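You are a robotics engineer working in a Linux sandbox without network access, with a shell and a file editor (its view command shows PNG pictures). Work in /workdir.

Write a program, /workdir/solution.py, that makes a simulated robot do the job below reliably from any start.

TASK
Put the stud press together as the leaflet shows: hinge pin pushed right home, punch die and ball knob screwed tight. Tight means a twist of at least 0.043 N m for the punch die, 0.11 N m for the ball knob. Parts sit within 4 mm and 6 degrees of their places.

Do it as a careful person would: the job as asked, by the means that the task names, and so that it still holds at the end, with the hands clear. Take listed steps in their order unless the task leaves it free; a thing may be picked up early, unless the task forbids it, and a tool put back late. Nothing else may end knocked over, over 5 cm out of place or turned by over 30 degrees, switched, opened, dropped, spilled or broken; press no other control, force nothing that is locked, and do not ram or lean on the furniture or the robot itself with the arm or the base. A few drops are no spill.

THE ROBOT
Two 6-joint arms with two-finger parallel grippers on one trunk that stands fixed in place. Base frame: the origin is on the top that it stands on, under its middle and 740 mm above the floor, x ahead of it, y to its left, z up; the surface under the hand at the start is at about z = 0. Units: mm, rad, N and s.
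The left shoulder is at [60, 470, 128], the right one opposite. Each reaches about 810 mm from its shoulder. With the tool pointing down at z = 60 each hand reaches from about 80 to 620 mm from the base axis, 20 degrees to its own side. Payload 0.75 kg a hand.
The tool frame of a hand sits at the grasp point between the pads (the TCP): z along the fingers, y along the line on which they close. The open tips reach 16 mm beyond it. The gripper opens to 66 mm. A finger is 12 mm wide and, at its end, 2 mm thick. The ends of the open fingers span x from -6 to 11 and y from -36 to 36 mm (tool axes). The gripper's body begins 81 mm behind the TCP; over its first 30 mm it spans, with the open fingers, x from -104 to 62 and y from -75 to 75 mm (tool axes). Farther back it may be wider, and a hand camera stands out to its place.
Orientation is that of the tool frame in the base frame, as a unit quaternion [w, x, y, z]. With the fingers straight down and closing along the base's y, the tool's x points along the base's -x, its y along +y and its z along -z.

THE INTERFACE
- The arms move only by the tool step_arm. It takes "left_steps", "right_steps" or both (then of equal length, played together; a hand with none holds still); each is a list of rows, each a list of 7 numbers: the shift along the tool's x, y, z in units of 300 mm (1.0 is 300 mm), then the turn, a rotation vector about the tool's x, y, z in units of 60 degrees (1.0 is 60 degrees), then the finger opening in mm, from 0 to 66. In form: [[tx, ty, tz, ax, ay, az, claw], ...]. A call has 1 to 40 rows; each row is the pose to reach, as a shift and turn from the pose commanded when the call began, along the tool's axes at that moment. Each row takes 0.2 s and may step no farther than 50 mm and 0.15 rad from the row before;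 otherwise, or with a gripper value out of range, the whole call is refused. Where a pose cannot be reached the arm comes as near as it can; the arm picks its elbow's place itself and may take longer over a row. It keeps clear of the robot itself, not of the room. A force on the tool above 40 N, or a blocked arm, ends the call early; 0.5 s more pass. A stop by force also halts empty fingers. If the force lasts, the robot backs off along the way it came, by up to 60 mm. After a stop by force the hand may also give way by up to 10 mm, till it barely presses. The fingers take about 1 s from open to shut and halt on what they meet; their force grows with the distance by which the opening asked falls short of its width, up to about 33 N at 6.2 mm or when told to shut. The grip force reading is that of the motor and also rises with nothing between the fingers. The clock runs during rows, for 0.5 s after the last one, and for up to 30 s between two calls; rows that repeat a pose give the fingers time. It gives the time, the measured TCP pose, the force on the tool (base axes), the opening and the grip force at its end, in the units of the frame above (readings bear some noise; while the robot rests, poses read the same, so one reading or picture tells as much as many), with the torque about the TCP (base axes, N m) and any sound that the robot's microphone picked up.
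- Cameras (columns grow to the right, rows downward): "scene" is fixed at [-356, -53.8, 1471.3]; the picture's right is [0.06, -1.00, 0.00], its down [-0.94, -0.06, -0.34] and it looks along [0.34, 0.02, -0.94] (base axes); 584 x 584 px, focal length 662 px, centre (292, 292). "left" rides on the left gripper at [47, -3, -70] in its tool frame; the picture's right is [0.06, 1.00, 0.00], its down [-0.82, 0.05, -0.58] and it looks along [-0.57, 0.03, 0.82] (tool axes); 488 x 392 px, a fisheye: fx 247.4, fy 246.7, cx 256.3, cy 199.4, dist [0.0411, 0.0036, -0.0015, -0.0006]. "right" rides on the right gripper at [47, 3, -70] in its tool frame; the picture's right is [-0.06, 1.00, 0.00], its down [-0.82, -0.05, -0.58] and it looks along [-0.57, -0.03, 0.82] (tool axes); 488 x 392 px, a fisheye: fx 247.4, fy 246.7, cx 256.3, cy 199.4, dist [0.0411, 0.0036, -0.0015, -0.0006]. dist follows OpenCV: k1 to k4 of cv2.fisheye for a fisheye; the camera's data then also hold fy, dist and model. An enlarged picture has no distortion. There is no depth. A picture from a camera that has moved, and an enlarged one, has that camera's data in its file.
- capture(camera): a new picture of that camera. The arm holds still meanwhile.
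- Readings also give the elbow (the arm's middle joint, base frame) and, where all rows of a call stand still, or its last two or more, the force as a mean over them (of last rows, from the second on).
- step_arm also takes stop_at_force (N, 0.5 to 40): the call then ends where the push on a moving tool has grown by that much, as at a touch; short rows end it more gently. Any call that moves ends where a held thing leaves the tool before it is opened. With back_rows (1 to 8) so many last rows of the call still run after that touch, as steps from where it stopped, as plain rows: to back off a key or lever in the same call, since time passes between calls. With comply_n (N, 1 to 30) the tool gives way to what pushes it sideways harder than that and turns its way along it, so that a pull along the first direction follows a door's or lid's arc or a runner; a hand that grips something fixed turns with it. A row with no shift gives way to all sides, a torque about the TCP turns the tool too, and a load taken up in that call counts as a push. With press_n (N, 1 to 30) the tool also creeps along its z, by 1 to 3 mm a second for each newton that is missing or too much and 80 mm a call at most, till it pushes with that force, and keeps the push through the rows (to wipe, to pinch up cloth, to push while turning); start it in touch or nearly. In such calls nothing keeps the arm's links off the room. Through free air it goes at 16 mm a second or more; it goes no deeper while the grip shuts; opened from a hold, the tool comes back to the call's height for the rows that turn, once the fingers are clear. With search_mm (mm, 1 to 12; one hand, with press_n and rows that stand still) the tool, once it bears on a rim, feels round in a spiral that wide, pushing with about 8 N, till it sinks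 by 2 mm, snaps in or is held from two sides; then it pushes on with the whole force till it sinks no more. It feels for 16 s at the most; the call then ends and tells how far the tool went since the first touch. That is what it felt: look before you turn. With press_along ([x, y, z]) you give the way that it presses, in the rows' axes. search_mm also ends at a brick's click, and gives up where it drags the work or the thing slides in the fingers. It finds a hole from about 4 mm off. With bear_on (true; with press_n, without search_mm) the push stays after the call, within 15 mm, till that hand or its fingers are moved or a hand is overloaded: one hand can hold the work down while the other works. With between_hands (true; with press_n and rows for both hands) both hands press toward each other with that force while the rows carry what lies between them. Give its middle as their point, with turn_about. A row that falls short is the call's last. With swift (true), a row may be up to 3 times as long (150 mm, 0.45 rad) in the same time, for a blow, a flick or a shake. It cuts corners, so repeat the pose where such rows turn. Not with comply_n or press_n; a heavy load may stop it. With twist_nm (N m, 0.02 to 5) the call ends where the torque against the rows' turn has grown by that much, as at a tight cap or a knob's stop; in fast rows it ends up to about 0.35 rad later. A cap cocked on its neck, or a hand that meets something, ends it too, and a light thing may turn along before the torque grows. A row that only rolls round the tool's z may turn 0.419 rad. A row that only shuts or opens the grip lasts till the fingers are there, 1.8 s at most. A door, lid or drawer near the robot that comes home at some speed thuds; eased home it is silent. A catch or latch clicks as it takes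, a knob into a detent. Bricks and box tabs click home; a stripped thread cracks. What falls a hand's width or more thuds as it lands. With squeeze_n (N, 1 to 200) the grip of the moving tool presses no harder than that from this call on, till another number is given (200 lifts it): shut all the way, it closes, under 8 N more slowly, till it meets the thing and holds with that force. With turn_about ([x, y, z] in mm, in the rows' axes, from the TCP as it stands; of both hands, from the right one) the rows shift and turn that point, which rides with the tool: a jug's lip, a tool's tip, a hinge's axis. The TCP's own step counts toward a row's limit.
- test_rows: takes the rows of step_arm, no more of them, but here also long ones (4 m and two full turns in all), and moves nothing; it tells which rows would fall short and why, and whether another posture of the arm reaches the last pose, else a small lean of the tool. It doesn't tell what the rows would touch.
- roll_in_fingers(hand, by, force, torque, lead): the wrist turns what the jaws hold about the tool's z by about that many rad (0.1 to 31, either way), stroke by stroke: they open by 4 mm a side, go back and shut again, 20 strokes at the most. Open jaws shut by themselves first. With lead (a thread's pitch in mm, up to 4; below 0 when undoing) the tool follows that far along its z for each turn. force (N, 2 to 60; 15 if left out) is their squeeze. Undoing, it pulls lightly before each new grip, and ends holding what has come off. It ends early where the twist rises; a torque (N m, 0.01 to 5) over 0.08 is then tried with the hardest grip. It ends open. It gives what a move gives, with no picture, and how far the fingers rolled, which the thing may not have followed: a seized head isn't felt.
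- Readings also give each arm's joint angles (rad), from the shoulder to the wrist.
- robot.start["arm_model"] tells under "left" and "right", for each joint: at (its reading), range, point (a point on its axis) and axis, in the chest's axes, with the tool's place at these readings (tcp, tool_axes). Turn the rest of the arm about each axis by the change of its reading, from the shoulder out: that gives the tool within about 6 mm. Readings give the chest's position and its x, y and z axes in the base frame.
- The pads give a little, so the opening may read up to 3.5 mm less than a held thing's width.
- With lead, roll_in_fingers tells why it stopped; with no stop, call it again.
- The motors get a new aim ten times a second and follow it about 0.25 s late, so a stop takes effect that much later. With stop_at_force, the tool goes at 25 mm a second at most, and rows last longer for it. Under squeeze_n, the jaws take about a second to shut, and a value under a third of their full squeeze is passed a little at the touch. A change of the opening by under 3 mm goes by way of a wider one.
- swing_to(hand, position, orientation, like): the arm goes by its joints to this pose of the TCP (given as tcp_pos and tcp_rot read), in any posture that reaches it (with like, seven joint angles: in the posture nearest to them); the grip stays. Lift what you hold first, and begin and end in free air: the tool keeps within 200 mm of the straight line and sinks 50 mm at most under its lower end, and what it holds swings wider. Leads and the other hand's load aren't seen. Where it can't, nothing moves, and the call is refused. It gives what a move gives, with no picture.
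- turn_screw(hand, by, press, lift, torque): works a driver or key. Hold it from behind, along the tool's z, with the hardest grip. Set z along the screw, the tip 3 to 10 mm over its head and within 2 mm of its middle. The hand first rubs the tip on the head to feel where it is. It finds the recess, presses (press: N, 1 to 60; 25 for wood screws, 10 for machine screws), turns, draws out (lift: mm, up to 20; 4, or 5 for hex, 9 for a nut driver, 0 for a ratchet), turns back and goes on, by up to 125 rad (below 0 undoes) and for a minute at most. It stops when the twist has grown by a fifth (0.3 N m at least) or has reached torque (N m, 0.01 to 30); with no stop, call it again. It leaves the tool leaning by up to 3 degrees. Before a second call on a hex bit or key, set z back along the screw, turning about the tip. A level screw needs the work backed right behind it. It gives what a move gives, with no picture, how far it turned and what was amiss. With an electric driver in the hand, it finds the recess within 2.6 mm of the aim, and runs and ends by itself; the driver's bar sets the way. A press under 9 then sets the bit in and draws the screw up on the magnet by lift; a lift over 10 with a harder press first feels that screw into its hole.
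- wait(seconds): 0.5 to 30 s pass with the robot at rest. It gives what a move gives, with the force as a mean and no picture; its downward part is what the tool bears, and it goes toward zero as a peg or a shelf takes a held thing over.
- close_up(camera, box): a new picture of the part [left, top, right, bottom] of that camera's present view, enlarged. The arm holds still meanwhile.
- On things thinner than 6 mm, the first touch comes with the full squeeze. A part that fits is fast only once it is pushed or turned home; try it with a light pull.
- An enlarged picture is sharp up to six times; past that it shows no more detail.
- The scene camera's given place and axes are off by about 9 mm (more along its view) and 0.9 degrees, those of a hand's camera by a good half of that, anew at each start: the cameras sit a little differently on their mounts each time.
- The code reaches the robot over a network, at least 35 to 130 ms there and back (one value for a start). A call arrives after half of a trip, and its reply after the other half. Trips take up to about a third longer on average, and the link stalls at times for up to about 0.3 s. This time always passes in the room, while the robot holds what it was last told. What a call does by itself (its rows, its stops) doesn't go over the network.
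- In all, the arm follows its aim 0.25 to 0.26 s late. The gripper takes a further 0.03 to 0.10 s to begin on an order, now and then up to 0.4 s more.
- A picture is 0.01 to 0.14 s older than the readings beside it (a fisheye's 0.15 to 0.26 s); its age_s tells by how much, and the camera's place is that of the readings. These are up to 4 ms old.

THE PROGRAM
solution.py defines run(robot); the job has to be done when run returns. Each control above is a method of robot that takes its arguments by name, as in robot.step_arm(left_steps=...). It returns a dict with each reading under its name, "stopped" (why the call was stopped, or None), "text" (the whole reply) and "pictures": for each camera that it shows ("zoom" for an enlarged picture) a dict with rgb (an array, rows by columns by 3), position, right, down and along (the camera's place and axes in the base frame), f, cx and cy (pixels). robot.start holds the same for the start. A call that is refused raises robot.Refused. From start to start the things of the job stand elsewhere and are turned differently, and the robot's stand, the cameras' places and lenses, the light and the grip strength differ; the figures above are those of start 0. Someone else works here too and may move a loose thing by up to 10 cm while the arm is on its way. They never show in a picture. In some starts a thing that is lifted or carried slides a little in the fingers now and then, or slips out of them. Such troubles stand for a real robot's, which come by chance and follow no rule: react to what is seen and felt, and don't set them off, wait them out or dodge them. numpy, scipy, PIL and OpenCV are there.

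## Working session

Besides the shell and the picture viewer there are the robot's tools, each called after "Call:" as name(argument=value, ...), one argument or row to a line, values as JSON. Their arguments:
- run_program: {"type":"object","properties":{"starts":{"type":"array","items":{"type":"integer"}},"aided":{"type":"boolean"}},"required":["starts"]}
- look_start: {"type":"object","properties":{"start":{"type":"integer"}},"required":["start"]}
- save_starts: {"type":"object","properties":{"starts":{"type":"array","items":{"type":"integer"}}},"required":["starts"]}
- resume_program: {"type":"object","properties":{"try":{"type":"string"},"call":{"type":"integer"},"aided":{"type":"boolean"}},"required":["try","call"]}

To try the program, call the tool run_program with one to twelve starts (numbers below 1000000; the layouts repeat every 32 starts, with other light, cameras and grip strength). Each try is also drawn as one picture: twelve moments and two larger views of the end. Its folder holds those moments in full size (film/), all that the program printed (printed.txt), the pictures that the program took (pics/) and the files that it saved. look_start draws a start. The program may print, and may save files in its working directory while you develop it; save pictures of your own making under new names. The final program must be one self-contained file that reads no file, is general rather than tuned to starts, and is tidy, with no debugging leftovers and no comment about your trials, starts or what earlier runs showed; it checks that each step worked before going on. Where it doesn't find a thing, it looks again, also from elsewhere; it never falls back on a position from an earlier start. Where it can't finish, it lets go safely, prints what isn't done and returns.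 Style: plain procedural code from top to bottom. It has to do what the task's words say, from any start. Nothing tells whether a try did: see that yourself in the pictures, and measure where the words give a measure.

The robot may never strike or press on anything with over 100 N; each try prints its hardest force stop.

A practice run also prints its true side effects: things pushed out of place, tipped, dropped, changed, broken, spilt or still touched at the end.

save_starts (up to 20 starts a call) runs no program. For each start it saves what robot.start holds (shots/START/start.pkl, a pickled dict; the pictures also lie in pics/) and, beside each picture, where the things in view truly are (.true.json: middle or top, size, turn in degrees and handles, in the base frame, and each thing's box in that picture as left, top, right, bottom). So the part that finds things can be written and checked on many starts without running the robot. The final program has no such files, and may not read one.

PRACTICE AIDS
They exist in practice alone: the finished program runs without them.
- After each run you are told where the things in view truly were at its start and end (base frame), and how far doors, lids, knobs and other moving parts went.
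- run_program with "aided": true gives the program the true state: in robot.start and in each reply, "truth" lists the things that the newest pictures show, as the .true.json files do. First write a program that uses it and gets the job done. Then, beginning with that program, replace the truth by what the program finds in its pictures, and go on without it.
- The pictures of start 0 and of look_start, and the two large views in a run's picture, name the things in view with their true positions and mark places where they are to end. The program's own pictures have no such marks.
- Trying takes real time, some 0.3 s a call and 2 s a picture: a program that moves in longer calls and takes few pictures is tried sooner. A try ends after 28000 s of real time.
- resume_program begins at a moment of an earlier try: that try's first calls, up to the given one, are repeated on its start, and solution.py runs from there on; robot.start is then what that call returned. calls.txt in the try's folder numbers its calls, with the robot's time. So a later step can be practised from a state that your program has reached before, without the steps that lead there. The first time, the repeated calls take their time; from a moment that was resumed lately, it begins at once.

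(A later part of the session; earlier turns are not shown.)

Call:
run_program(
  starts=[362,354,357,361,363,365,369,371,374,376,380,383],
  aided=false,
)

```text
start 362: the program ran to its end; ended at 1293 s after 576 calls; force stops 0; side effects: none; picture: runs/060_start362/film.png
truly, at the start (base frame, mm): stud press frame middle [180.0, 8.0, 105.0], turned -156.0 degrees; cup die middle [150.0, 245.0, 46.0], turned -90.0 degrees; return spring middle [150.0, 175.0, 61.0], turned -90.0 degrees; ram middle [43.0, 155.0, 48.0], turned 154.0 degrees; press lever middle [194.0, -249.0, 23.0], turned -67.0 degrees; hinge pin middle [318.0, 197.0, 7.0], turned 129.0 degrees; punch die middle [53.0, 305.0, 15.0], turned 31.0 degrees; ball knob middle [-10.0, -86.0, 16.0], turned 72.0 degrees; stud press leaflet middle [447.0, 7.0, 133.0], turned -89.0 degrees; die tray middle [165.0, 210.0, 29.0], turned -90.0 degrees; lever tray middle [183.0, -244.0, 9.0], turned -84.0 degrees
truly, at the end (base frame, mm): stud press frame middle [181.0, -10.0, 105.0], turned 43.0 degrees; cup die middle [205.0, -35.0, 35.0], turned 94.0 degrees; return spring middle [205.0, -35.0, 165.0], turned 101.0 degrees; ram middle [205.0, -36.0, 140.0], turned -139.0 degrees; press lever middle [233.0, -66.0, 229.0], turned 43.0 degrees; hinge pin middle [172.0, 6.0, 199.0], turned 134.0 degrees; punch die middle [204.0, -36.0, 85.0], turned -43.0 degrees; ball knob middle [307.0, -144.0, 265.0], turned 36.0 degrees; die tray middle [162.0, 213.0, 29.0], turned -89.0 degrees; lever tray middle [183.0, -244.0, 9.0], turned -84.0 degrees; stud press leaflet middle [450.0, 7.0, 133.0], turned -90.0 degrees
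The stud press is put together.

start 354: the program ran to its end; ended at 1499 s after 666 calls; force stops 0; side effects: none; picture: runs/060_start354/film.png
truly, at the start (base frame, mm): stud press frame middle [240.0, 11.0, 105.0], turned 162.0 degrees; cup die middle [150.0, 245.0, 46.0], turned -90.0 degrees; return spring middle [150.0, 175.0, 61.0], turned -90.0 degrees; ram middle [27.0, 89.0, 48.0], turned 13.0 degrees; press lever middle [176.0, -212.0, 23.0], turned -72.0 degrees; hinge pin middle [300.0, 152.0, 7.0], turned 8.0 degrees; punch die middle [92.0, 27.0, 15.0], turned 168.0 degrees; ball knob middle [-6.0, -203.0, 16.0], turned -150.0 degrees; stud press leaflet middle [438.0, 10.0, 133.0], turned -88.0 degrees; lever tray middle [165.0, -205.0, 9.0], turned -90.0 degrees; die tray middle [165.0, 210.0, 29.0], turned -90.0 degrees
truly, at the end (base frame, mm): stud press frame middle [186.0, -4.0, 105.0], turned 42.0 degrees; cup die middle [209.0, -30.0, 35.0], turned 123.0 degrees; return spring middle [209.0, -30.0, 165.0], turned 90.0 degrees; ram middle [209.0, -30.0, 140.0], turned 131.0 degrees; press lever middle [238.0, -61.0, 229.0], turned 42.0 degrees; hinge pin middle [178.0, 13.0, 199.0], turned 131.0 degrees; punch die middle [209.0, -30.0, 85.0], turned -125.0 degrees; ball knob middle [309.0, -139.0, 265.0], turned -126.0 degrees; die tray middle [163.0, 211.0, 29.0], turned -90.0 degrees; lever tray middle [165.0, -205.0, 9.0], turned -90.0 degrees; stud press leaflet middle [438.0, 10.0, 133.0], turned -88.0 degrees
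The stud press is put together.

start 357: the program ran to its end; ended at 1484 s after 664 calls; force stops 0; side effects: none; picture: runs/060_start357/film.png
truly, at the start (base frame, mm): stud press frame middle [204.0, 35.0, 105.0], turned -103.0 degrees; cup die middle [141.0, 316.0, 46.0], turned -87.0 degrees; return spring middle [145.0, 246.0, 61.0], turned -87.0 degrees; ram middle [248.0, 331.0, 54.0], turned 147.0 degrees; press lever middle [195.0, -181.0, 23.0], turned -76.0 degrees; hinge pin middle [243.0, 206.0, 14.0], turned 171.0 degrees; punch die middle [100.0, 306.0, 21.0], turned -19.0 degrees; ball knob middle [11.0, -128.0, 16.0], turned 28.0 degrees; die tray middle [158.0, 282.0, 29.0], turned -87.0 degrees; stud press leaflet middle [462.0, 78.0, 133.0], turned -88.0 degrees
truly, at the end (base frame, mm): stud press frame middle [199.0, 28.0, 105.0], turned 39.0 degrees; cup die middle [221.0, 0.0, 35.0], turned 97.0 degrees; return spring middle [222.0, 0.0, 165.0], turned 12.0 degrees; ram middle [221.0, 1.0, 140.0], turned -173.0 degrees; press lever middle [247.0, -32.0, 229.0], turned 39.0 degrees; hinge pin middle [192.0, 45.0, 199.0], turned 129.0 degrees; punch die middle [221.0, 1.0, 85.0], turned -107.0 degrees; ball knob middle [314.0, -115.0, 265.0], turned 149.0 degrees; die tray middle [155.0, 284.0, 29.0], turned -87.0 degrees; lever tray middle [184.0, -174.0, 9.0], turned -93.0 degrees; stud press leaflet middle [462.0, 78.0, 133.0], turned -88.0 degrees
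The stud press is put together.

start 361: the program ran to its end; ended at 1711 s after 861 calls; force stops 0; side effects: none; picture: runs/060_start361/film.png
truly, at the start (base frame, mm): stud press frame middle [149.0, 8.0, 105.0], turned 153.0 degrees; cup die middle [84.0, 269.0, 46.0], turned -85.0 degrees; return spring middle [90.0, 199.0, 61.0], turned -85.0 degrees; ram middle [27.0, 168.0, 54.0], turned -159.0 degrees; press lever middle [98.0, -259.0, 23.0], turned -82.0 degrees; hinge pin middle [262.0, 198.0, 7.0], turned -40.0 degrees; punch die middle [-1.0, 266.0, 21.0], turned 160.0 degrees; ball knob middle [-1.0, -179.0, 22.0], turned -100.0 degrees; stud press leaflet middle [414.0, 41.0, 133.0], turned -89.0 degrees; die tray middle [102.0, 235.0, 29.0], turned -85.0 degrees; lever tray middle [88.0, -250.0, 9.0], turned -100.0 degrees
truly, at the end (base frame, mm): stud press frame middle [155.0, -12.0, 105.0], turned 39.0 degrees; cup die middle [177.0, -39.0, 35.0], turned -77.0 degrees; return spring middle [178.0, -40.0, 165.0], turned -4.0 degrees; ram middle [177.0, -39.0, 140.0], turned -94.0 degrees; press lever middle [204.0, -71.0, 229.0], turned 40.0 degrees; hinge pin middle [148.0, 5.0, 199.0], turned 129.0 degrees; punch die middle [177.0, -39.0, 85.0], turned -135.0 degrees; ball knob middle [273.0, -153.0, 265.0], turned -101.0 degrees; die tray middle [102.0, 237.0, 29.0], turned -85.0 degrees; lever tray middle [88.0, -250.0, 9.0], turned -100.0 degrees; stud press leaflet middle [414.0, 41.0, 133.0], turned -89.0 degrees
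Setback: the pin slipped out of the left hand
Setback: the lever slipped out of the right hand
The stud press is put together.

start 363: the program ran to its end; ended at 1520 s after 698 calls; force stops 0; side effects: none; picture: runs/060_start363/film.png
truly, at the start (base frame, mm): stud press frame middle [241.0, 51.0, 105.0], turned -91.0 degrees; cup die middle [133.0, 306.0, 46.0], turned -93.0 degrees; return spring middle [130.0, 236.0, 61.0], turned -93.0 degrees; ram middle [317.0, 182.0, 48.0], turned -154.0 degrees; press lever middle [193.0, -161.0, 23.0], turned -67.0 degrees; hinge pin middle [258.0, 236.0, 14.0], turned -68.0 degrees; punch die middle [99.0, 293.0, 21.0], turned -150.0 degrees; ball knob middle [-13.0, -106.0, 16.0], turned 143.0 degrees; die tray middle [147.0, 270.0, 29.0], turned -93.0 degrees; stud press leaflet middle [460.0, 75.0, 133.0], turned -91.0 degrees
truly, at the end (base frame, mm): stud press frame middle [173.0, 4.0, 105.0], turned 36.0 degrees; cup die middle [193.0, -24.0, 35.0], turned 101.0 degrees; return spring middle [193.0, -24.0, 165.0], turned 98.0 degrees; ram middle [193.0, -24.0, 140.0], turned 142.0 degrees; press lever middle [218.0, -58.0, 229.0], turned 36.0 degrees; hinge pin middle [166.0, 22.0, 199.0], turned 127.0 degrees; punch die middle [193.0, -24.0, 85.0], turned 100.0 degrees; ball knob middle [281.0, -144.0, 265.0], turned 62.0 degrees; die tray middle [144.0, 273.0, 29.0], turned -92.0 degrees; lever tray middle [201.0, -188.0, 9.0], turned -83.0 degrees; stud press leaflet middle [460.0, 75.0, 133.0], turned -91.0 degrees
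The stud press is put together.

start 365: the program ran to its end; ended at 1310 s after 577 calls; force stops 0; side effects: none; picture: runs/060_start365/film.png
truly, at the start (base frame, mm): stud press frame middle [213.0, 10.0, 105.0], turned 173.0 degrees; cup die middle [150.0, 245.0, 46.0], turned -90.0 degrees; return spring middle [150.0, 175.0, 61.0], turned -90.0 degrees; ram middle [193.0, 386.0, 48.0], turned -1.0 degrees; press lever middle [181.0, -218.0, 23.0], turned -72.0 degrees; hinge pin middle [252.0, 152.0, 14.0], turned 158.0 degrees; punch die middle [74.0, 243.0, 21.0], turned 81.0 degrees; ball knob middle [-15.0, -174.0, 16.0], turned 77.0 degrees; stud press leaflet middle [454.0, 75.0, 133.0], turned -98.0 degrees; die tray middle [165.0, 210.0, 29.0], turned -90.0 degrees; lever tray middle [170.0, -211.0, 9.0], turned -89.0 degrees
truly, at the end (base frame, mm): stud press frame middle [207.0, -2.0, 105.0], turned 40.0 degrees; cup die middle [229.0, -28.0, 35.0], turned -67.0 degrees; return spring middle [229.0, -29.0, 165.0], turned 93.0 degrees; ram middle [229.0, -29.0, 140.0], turned -168.0 degrees; press lever middle [256.0, -61.0, 229.0], turned 40.0 degrees; hinge pin middle [199.0, 15.0, 199.0], turned 130.0 degrees; punch die middle [229.0, -29.0, 85.0], turned -109.0 degrees; ball knob middle [325.0, -143.0, 265.0], turned 147.0 degrees; die tray middle [165.0, 211.0, 29.0], turned -90.0 degrees; lever tray middle [170.0, -211.0, 9.0], turned -89.0 degrees; stud press leaflet middle [454.0, 75.0, 133.0], turned -98.0 degrees
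The stud press is put together.

start 369: the program ran to its end; ended at 2532 s after 1071 calls; force stops 0; side effects: none; picture: runs/060_start369/film.png
truly, at the start (base frame, mm): stud press frame middle [237.0, -31.0, 105.0], turned -93.0 degrees; cup die middle [110.0, 272.0, 46.0], turned -85.0 degrees; return spring middle [116.0, 203.0, 61.0], turned -85.0 degrees; ram middle [242.0, 113.0, 48.0], turned -13.0 degrees; press lever middle [194.0, -226.0, 23.0], turned -72.0 degrees; hinge pin middle [320.0, 148.0, 7.0], turned 164.0 degrees; punch die middle [62.0, 39.0, 15.0], turned 74.0 degrees; ball knob middle [12.0, -150.0, 16.0], turned 130.0 degrees; stud press leaflet middle [460.0, 57.0, 133.0], turned -86.0 degrees; die tray middle [128.0, 239.0, 29.0], turned -85.0 degrees; lever tray middle [182.0, -219.0, 9.0], turned -90.0 degrees
truly, at the end (base frame, mm): stud press frame middle [191.0, -3.0, 105.0], turned 40.0 degrees; cup die middle [214.0, -30.0, 35.0], turned -72.0 degrees; return spring middle [213.0, -31.0, 165.0], turned -24.0 degrees; ram middle [214.0, -30.0, 140.0], turned -147.0 degrees; press lever middle [241.0, -62.0, 229.0], turned 41.0 degrees; hinge pin middle [184.0, 14.0, 199.0], turned 130.0 degrees; punch die middle [213.0, -30.0, 85.0], turned 159.0 degrees; ball knob middle [311.0, -143.0, 265.0], turned -129.0 degrees; die tray middle [129.0, 242.0, 29.0], turned -86.0 degrees; lever tray middle [182.0, -219.0, 9.0], turned -90.0 degrees; stud press leaflet middle [460.0, 57.0, 133.0], turned -86.0 degrees
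Setback: not found: ram
Setback: the fingers missed the punch
Setback: the fingers missed the punch
Setback: the fingers missed the punch
Setback: the fingers missed the punch
Setback: the fingers missed the punch
Setback: the fingers missed the punch
The stud press is put together.

start 371: the program ran to its end; ended at 1327 s after 573 calls; force stops 0; side effects: none; picture: runs/060_start371/film.png
truly, at the start (base frame, mm): stud press frame middle [199.0, 8.0, 105.0], turned -86.0 degrees; cup die middle [156.0, 251.0, 46.0], turned -90.0 degrees; return spring middle [157.0, 181.0, 61.0], turned -90.0 degrees; ram middle [101.0, 267.0, 54.0], turned 28.0 degrees; press lever middle [197.0, -227.0, 23.0], turned -68.0 degrees; hinge pin middle [267.0, 82.0, 7.0], turned 67.0 degrees; punch die middle [87.0, 116.0, 15.0], turned -175.0 degrees; ball knob middle [-21.0, -234.0, 16.0], turned 163.0 degrees; stud press leaflet middle [461.0, 0.0, 133.0], turned -94.0 degrees; die tray middle [172.0, 216.0, 29.0], turned -90.0 degrees; lever tray middle [185.0, -221.0, 9.0], turned -85.0 degrees
truly, at the end (base frame, mm): stud press frame middle [162.0, -10.0, 105.0], turned 41.0 degrees; cup die middle [185.0, -36.0, 35.0], turned -66.0 degrees; return spring middle [185.0, -36.0, 165.0], turned 107.0 degrees; ram middle [185.0, -36.0, 140.0], turned 121.0 degrees; press lever middle [213.0, -68.0, 229.0], turned 41.0 degrees; hinge pin middle [155.0, 7.0, 199.0], turned 131.0 degrees; punch die middle [185.0, -36.0, 85.0], turned -118.0 degrees; ball knob middle [283.0, -148.0, 265.0], turned -141.0 degrees; die tray middle [172.0, 216.0, 29.0], turned -90.0 degrees; lever tray middle [185.0, -221.0, 9.0], turned -85.0 degrees
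The stud press is put together.

start 374: the program ran to its end; ended at 1287 s after 584 calls; force stops 0; side effects: none; picture: runs/060_start374/film.png
truly, at the start (base frame, mm): stud press frame middle [190.0, 7.0, 105.0], turned -176.0 degrees; cup die middle [162.0, 251.0, 46.0], turned -92.0 degrees; return spring middle [159.0, 181.0, 61.0], turned -92.0 degrees; ram middle [185.0, 342.0, 48.0], turned -44.0 degrees; press lever middle [173.0, -245.0, 23.0], turned -80.0 degrees; hinge pin middle [229.0, 145.0, 13.0], turned 78.0 degrees; punch die middle [40.0, 287.0, 15.0], turned -83.0 degrees; ball knob middle [72.0, -168.0, 22.0], turned -98.0 degrees; die tray middle [175.0, 215.0, 29.0], turned -92.0 degrees; stud press leaflet middle [459.0, -9.0, 133.0], turned -99.0 degrees; lever tray middle [163.0, -237.0, 9.0], turned -98.0 degrees
truly, at the end (base frame, mm): stud press frame middle [177.0, -10.0, 105.0], turned 35.0 degrees; cup die middle [197.0, -38.0, 35.0], turned -81.0 degrees; return spring middle [198.0, -39.0, 165.0], turned 72.0 degrees; ram middle [197.0, -38.0, 140.0], turned 35.0 degrees; press lever middle [221.0, -73.0, 229.0], turned 35.0 degrees; hinge pin middle [171.0, 8.0, 199.0], turned 125.0 degrees; punch die middle [197.0, -38.0, 85.0], turned 67.0 degrees; ball knob middle [283.0, -159.0, 265.0], turned -1.0 degrees; die tray middle [175.0, 218.0, 29.0], turned -92.0 degrees; lever tray middle [163.0, -237.0, 9.0], turned -98.0 degrees; stud press leaflet middle [459.0, -9.0, 133.0], turned -99.0 degrees
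The stud press is put together.

start 376: the program ran to its end; ended at 1279 s after 602 calls; force stops 0; side effects: none; picture: runs/060_start376/film.png
truly, at the start (base frame, mm): stud press frame middle [202.0, -4.0, 105.0], turned 101.0 degrees; cup die middle [150.0, 245.0, 46.0], turned -90.0 degrees; return spring middle [150.0, 175.0, 61.0], turned -90.0 degrees; ram middle [333.0, 398.0, 48.0], turned 85.0 degrees; press lever middle [200.0, -218.0, 23.0], turned -75.0 degrees; hinge pin middle [241.0, 99.0, 7.0], turned 79.0 degrees; punch die middle [95.0, 300.0, 15.0], turned -149.0 degrees; ball knob middle [-1.0, -90.0, 16.0], turned -71.0 degrees; die tray middle [165.0, 210.0, 29.0], turned -90.0 degrees; lever tray middle [189.0, -211.0, 9.0], turned -93.0 degrees
truly, at the end (base frame, mm): stud press frame middle [189.0, -6.0, 105.0], turned 42.0 degrees; cup die middle [213.0, -32.0, 35.0], turned -67.0 degrees; return spring middle [213.0, -33.0, 165.0], turned 99.0 degrees; ram middle [213.0, -32.0, 140.0], turned -29.0 degrees; press lever middle [241.0, -63.0, 229.0], turned 42.0 degrees; hinge pin middle [181.0, 11.0, 199.0], turned 132.0 degrees; punch die middle [213.0, -32.0, 85.0], turned 10.0 degrees; ball knob middle [313.0, -141.0, 265.0], turned -168.0 degrees; die tray middle [165.0, 210.0, 29.0], turned -90.0 degrees; lever tray middle [189.0, -209.0, 9.0], turned -93.0 degrees; stud press leaflet middle [451.0, -17.0, 133.0], turned -89.0 degrees
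The stud press is put together.

start 380: the program ran to its end; ended at 1630 s after 801 calls; force stops 0; side effects: none; picture: runs/060_start380/film.png
truly, at the start (base frame, mm): stud press frame middle [221.0, -1.0, 105.0], turned -78.0 degrees; cup die middle [150.0, 245.0, 46.0], turned -90.0 degrees; return spring middle [150.0, 175.0, 61.0], turned -90.0 degrees; ram middle [84.0, 160.0, 54.0], turned 107.0 degrees; press lever middle [189.0, -214.0, 23.0], turned -77.0 degrees; hinge pin middle [209.0, 122.0, 13.0], turned -9.0 degrees; punch die middle [100.0, 324.0, 15.0], turned -79.0 degrees; ball knob middle [13.0, -184.0, 16.0], turned 4.0 degrees; stud press leaflet middle [463.0, 57.0, 133.0], turned -94.0 degrees; lever tray middle [178.0, -207.0, 9.0], turned -95.0 degrees; die tray middle [165.0, 210.0, 29.0], turned -90.0 degrees
truly, at the end (base frame, mm): stud press frame middle [187.0, -1.0, 105.0], turned 39.0 degrees; cup die middle [209.0, -28.0, 35.0], turned -63.0 degrees; return spring middle [209.0, -29.0, 165.0], turned 98.0 degrees; ram middle [209.0, -29.0, 140.0], turned 166.0 degrees; press lever middle [236.0, -60.0, 229.0], turned 40.0 degrees; hinge pin middle [179.0, 15.0, 199.0], turned -50.0 degrees; punch die middle [209.0, -29.0, 85.0], turned 62.0 degrees; ball knob middle [304.0, -142.0, 265.0], turned 28.0 degrees; die tray middle [165.0, 210.0, 29.0], turned -90.0 degrees; lever tray middle [178.0, -207.0, 9.0], turned -95.0 degrees; stud press leaflet middle [463.0, 57.0, 133.0], turned -94.0 degrees
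Setback: the fingers missed the punch
The stud press is put together.

start 383: the program ran to its end; ended at 1465 s after 665 calls; force stops 0; side effects: none; picture: runs/060_start383/film.png
truly, at the start (base frame, mm): stud press frame middle [209.0, 8.0, 105.0], turned -101.0 degrees; cup die middle [150.0, 245.0, 46.0], turned -90.0 degrees; return spring middle [150.0, 175.0, 61.0], turned -90.0 degrees; ram middle [86.0, 115.0, 48.0], turned -109.0 degrees; press lever middle [188.0, -214.0, 23.0], turned -69.0 degrees; hinge pin middle [174.0, 123.0, 13.0], turned 17.0 degrees; punch die middle [0.0, 113.0, 15.0], turned 7.0 degrees; ball knob middle [-2.0, -144.0, 16.0], turned -170.0 degrees; stud press leaflet middle [461.0, -10.0, 133.0], turned -90.0 degrees; die tray middle [165.0, 210.0, 29.0], turned -90.0 degrees; lever tray middle [177.0, -208.0, 9.0], turned -86.0 degrees
truly, at the end (base frame, mm): stud press frame middle [171.0, 13.0, 105.0], turned 40.0 degrees; cup die middle [194.0, -14.0, 35.0], turned 120.0 degrees; return spring middle [194.0, -14.0, 165.0], turned 7.0 degrees; ram middle [194.0, -14.0, 140.0], turned -121.0 degrees; press lever middle [221.0, -46.0, 229.0], turned 41.0 degrees; hinge pin middle [164.0, 29.0, 199.0], turned 130.0 degrees; punch die middle [194.0, -14.0, 85.0], turned -31.0 degrees; ball knob middle [291.0, -127.0, 265.0], turned -143.0 degrees; die tray middle [163.0, 213.0, 29.0], turned -90.0 degrees; lever tray middle [177.0, -208.0, 9.0], turned -86.0 degrees; stud press leaflet middle [461.0, -10.0, 133.0], turned -90.0 degrees
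Setback: the pin slipped out of the left hand
The stud press is put together.
```

```bash
cd /workdir; cat > /tmp/chk60.py <<'E'
import numpy as np
D={
362:[(181,-10,43),(205,-35,35),(205,-35,165),(205,-36,140),(233,-66,229),(172,6,199),(204,-36,85),(307,-144,265)],
354:[(186,-4,42),(209,-30,35),(209,-30,165),(209,-30,140),(238,-61,229),(178,13,199),(209,-30,85),(309,-139,265)],
357:[(199,28,39),(221,0,35),(222,0,165),(221,1,140),(247,-32,229),(192,45,199),(221,1,85),(314,-115,265)],
361:[(155,-12,39),(177,-39,35),(178,-40,165),(177,-39,140),(204,-71,229),(148,5,199),(177,-39,85),(273,-153,265)],
363:[(173,4,36),(193,-24,35),(193,-24,165),(193,-24,140),(218,-58,229),(166,22,199),(193,-24,85),(281,-144,265)],
365:[(207,-2,40),(229,-28,35),(229,-29,165),(229,-29,140),(256,-61,229),(199,15,199),(229,-29,85),(325,-143,265)],
369:[(191,-3,40),(214,-30,35),(213,-31,165),(214,-30,140),(241,-62,229),(184,14,199),(213,-30,85),(311,-143,265)],
371:[(162,-10,41),(185,-36,35),(185,-36,165),(185,-36,140),(213,-68,229),(155,7,199),(185,-36,85),(283,-148,265)],
374:[(177,-10,35),(197,-38,35),(198,-39,165),(197,-38,140),(221,-73,229),(171,8,199),(197,-38,85),(283,-159,265)],
376:[(189,-6,42),(213,-32,35),(213,-33,165),(213,-32,140),(241,-63,229),(181,11,199),(213,-32,85),(313,-141,265)],
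380:[(187,-1,39),(209,-28,35),(209,-29,165),(209,-29,140),(236,-60,229),(179,15,199),(209,-29,85),(304,-142,265)],
383:[(171,13,40),(194,-14,35),(194,-14,165),(194,-14,140),(221,-46,229),(164,29,199),(194,-14,85),(291,-127,265)]}
for s,v in D.items():
    a=np.radians(v[0][2]-90); R=np.array([[np.cos(a),np.sin(a)],[-np.sin(a),np.cos(a)]])
    o=np.array(v[0][:2])+R.T@[35,0]
    print(s,*[f"{n}({(R@(np.array(p[:2])-o))[0]:.1f},{(R@(np.array(p[:2])-o))[1]:.1f},{p[2]})" for n,p in zip("cup spring ram lever pin punch knob".split(),v[1:])])
E
python3 /tmp/chk60.py; cmp solution.py final_060.py.txt && echo same
```

```text
362 cup(-0.3,0.5,35) spring(-0.3,0.5,165) ram(0.4,-0.2,140) lever(41.4,-0.2,229) pin(-52.8,4.3,199) punch(-0.3,-0.9,85) knob(148.9,0.8,265)
354 cup(-0.3,-0.3,35) spring(-0.3,-0.3,165) ram(-0.3,-0.3,140) lever(42.2,0.5,229) pin(-53.0,5.4,199) punch(-0.3,-0.3,85) knob(147.6,1.1,265)
357 cup(0.6,-0.5,35) spring(1.2,0.3,165) ram(-0.2,0.1,140) lever(41.8,-0.5,229) pin(-52.6,5.3,199) punch(-0.2,0.1,85) knob(148.5,-0.6,265)
361 cup(-0.2,0.1,35) spring(1.2,0.3,165) ram(-0.2,0.1,140) lever(41.7,1.0,229) pin(-52.6,5.3,199) punch(-0.2,0.1,85) knob(148.8,3.0,265)
363 cup(-0.6,-0.3,35) spring(-0.6,-0.3,165) ram(-0.6,-0.3,140) lever(41.6,-0.0,229) pin(-53.7,4.9,199) punch(-0.6,-0.3,85) knob(148.2,0.4,265)
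365 cup(-0.9,0.1,35) spring(-0.2,-0.5,165) ram(-0.2,-0.5,140) lever(41.7,-0.4,229) pin(-53.2,4.8,199) punch(-0.2,-0.5,85) knob(148.9,-0.2,265)
369 cup(0.5,0.3,35) spring(0.6,-1.1,165) ram(0.5,0.3,140) lever(42.3,0.4,229) pin(-52.5,5.6,199) punch(-0.2,-0.5,85) knob(149.4,1.9,265)
371 cup(-0.3,0.3,35) spring(-0.3,0.3,165) ram(-0.3,0.3,140) lever(42.2,0.4,229) pin(-52.4,5.9,199) punch(-0.3,0.3,85) knob(148.5,0.8,265)
374 cup(-0.6,0.3,35) spring(0.8,0.6,165) ram(-0.6,0.3,140) lever(41.8,-0.1,229) pin(-53.2,5.4,199) punch(-0.6,0.3,85) knob(147.9,1.4,265)
376 cup(0.4,0.4,35) spring(1.1,-0.2,165) ram(0.4,0.4,140) lever(42.2,0.5,229) pin(-53.0,5.4,199) punch(0.4,0.4,85) knob(148.3,1.8,265)
380 cup(-0.2,0.1,35) spring(0.6,-0.5,165) ram(0.6,-0.5,140) lever(41.7,1.0,229) pin(-52.5,3.9,199) punch(0.6,-0.5,85) knob(148.2,2.2,265)
383 cup(0.5,0.3,35) spring(0.5,0.3,165) ram(0.5,0.3,140) lever(42.3,0.4,229) pin(-51.8,4.9,199) punch(0.5,0.3,85) knob(149.4,1.9,265)
same
```

View /workdir/runs/060_start380/film.png

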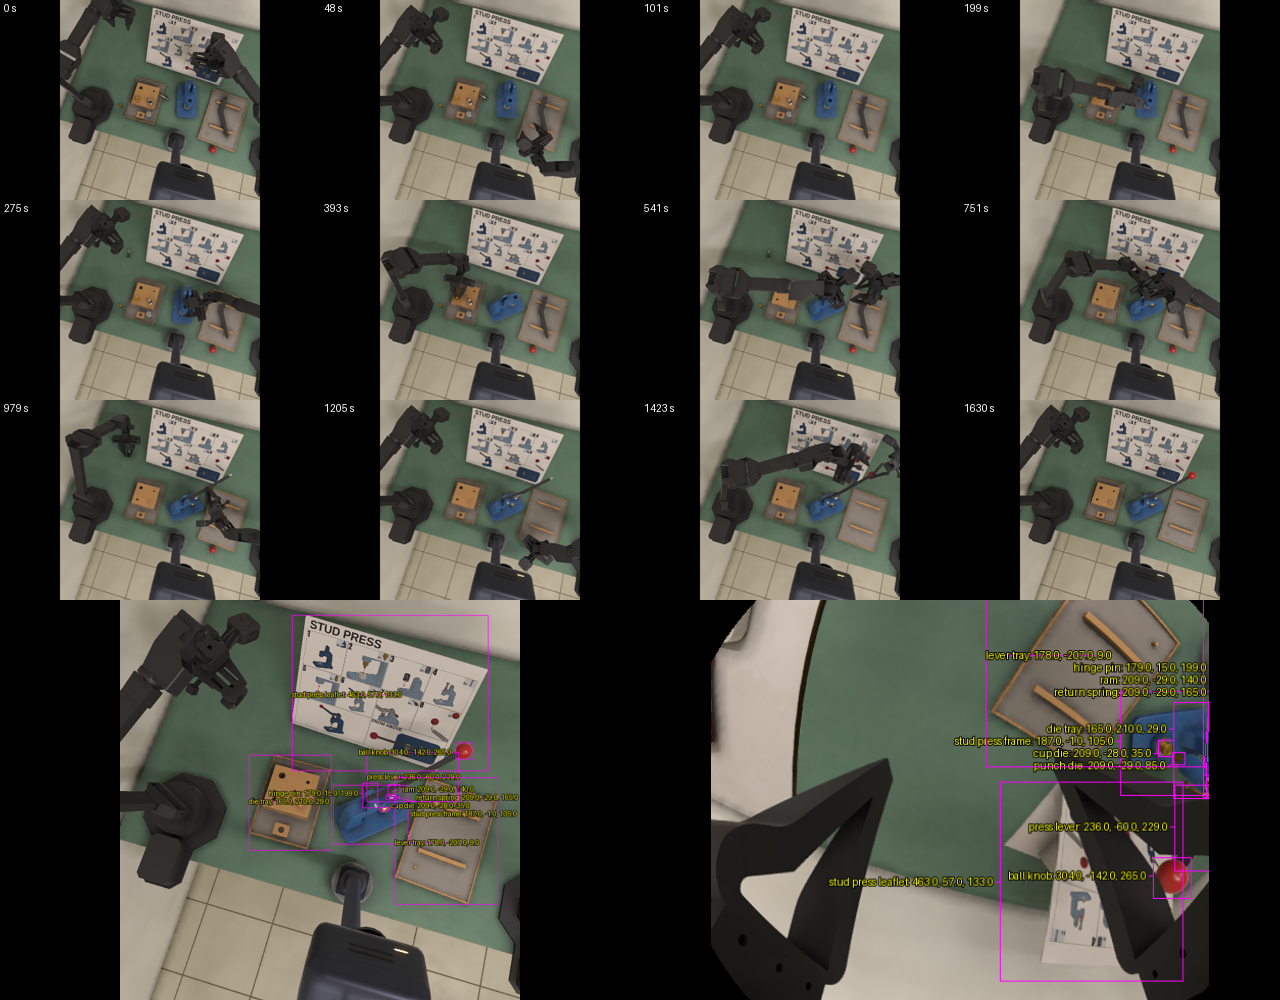

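View /workdir/runs/060_start369/film.png

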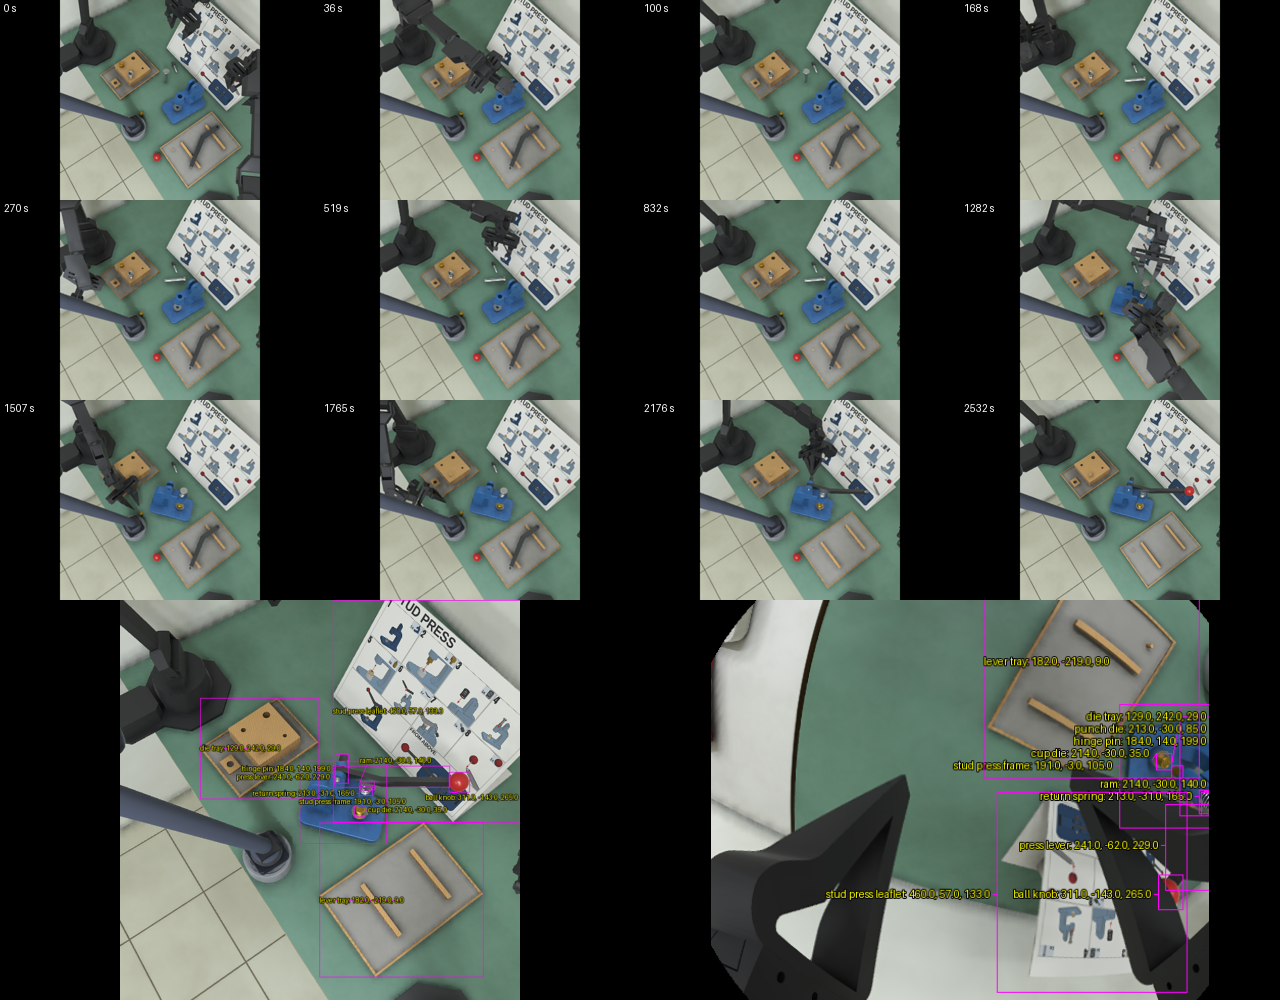

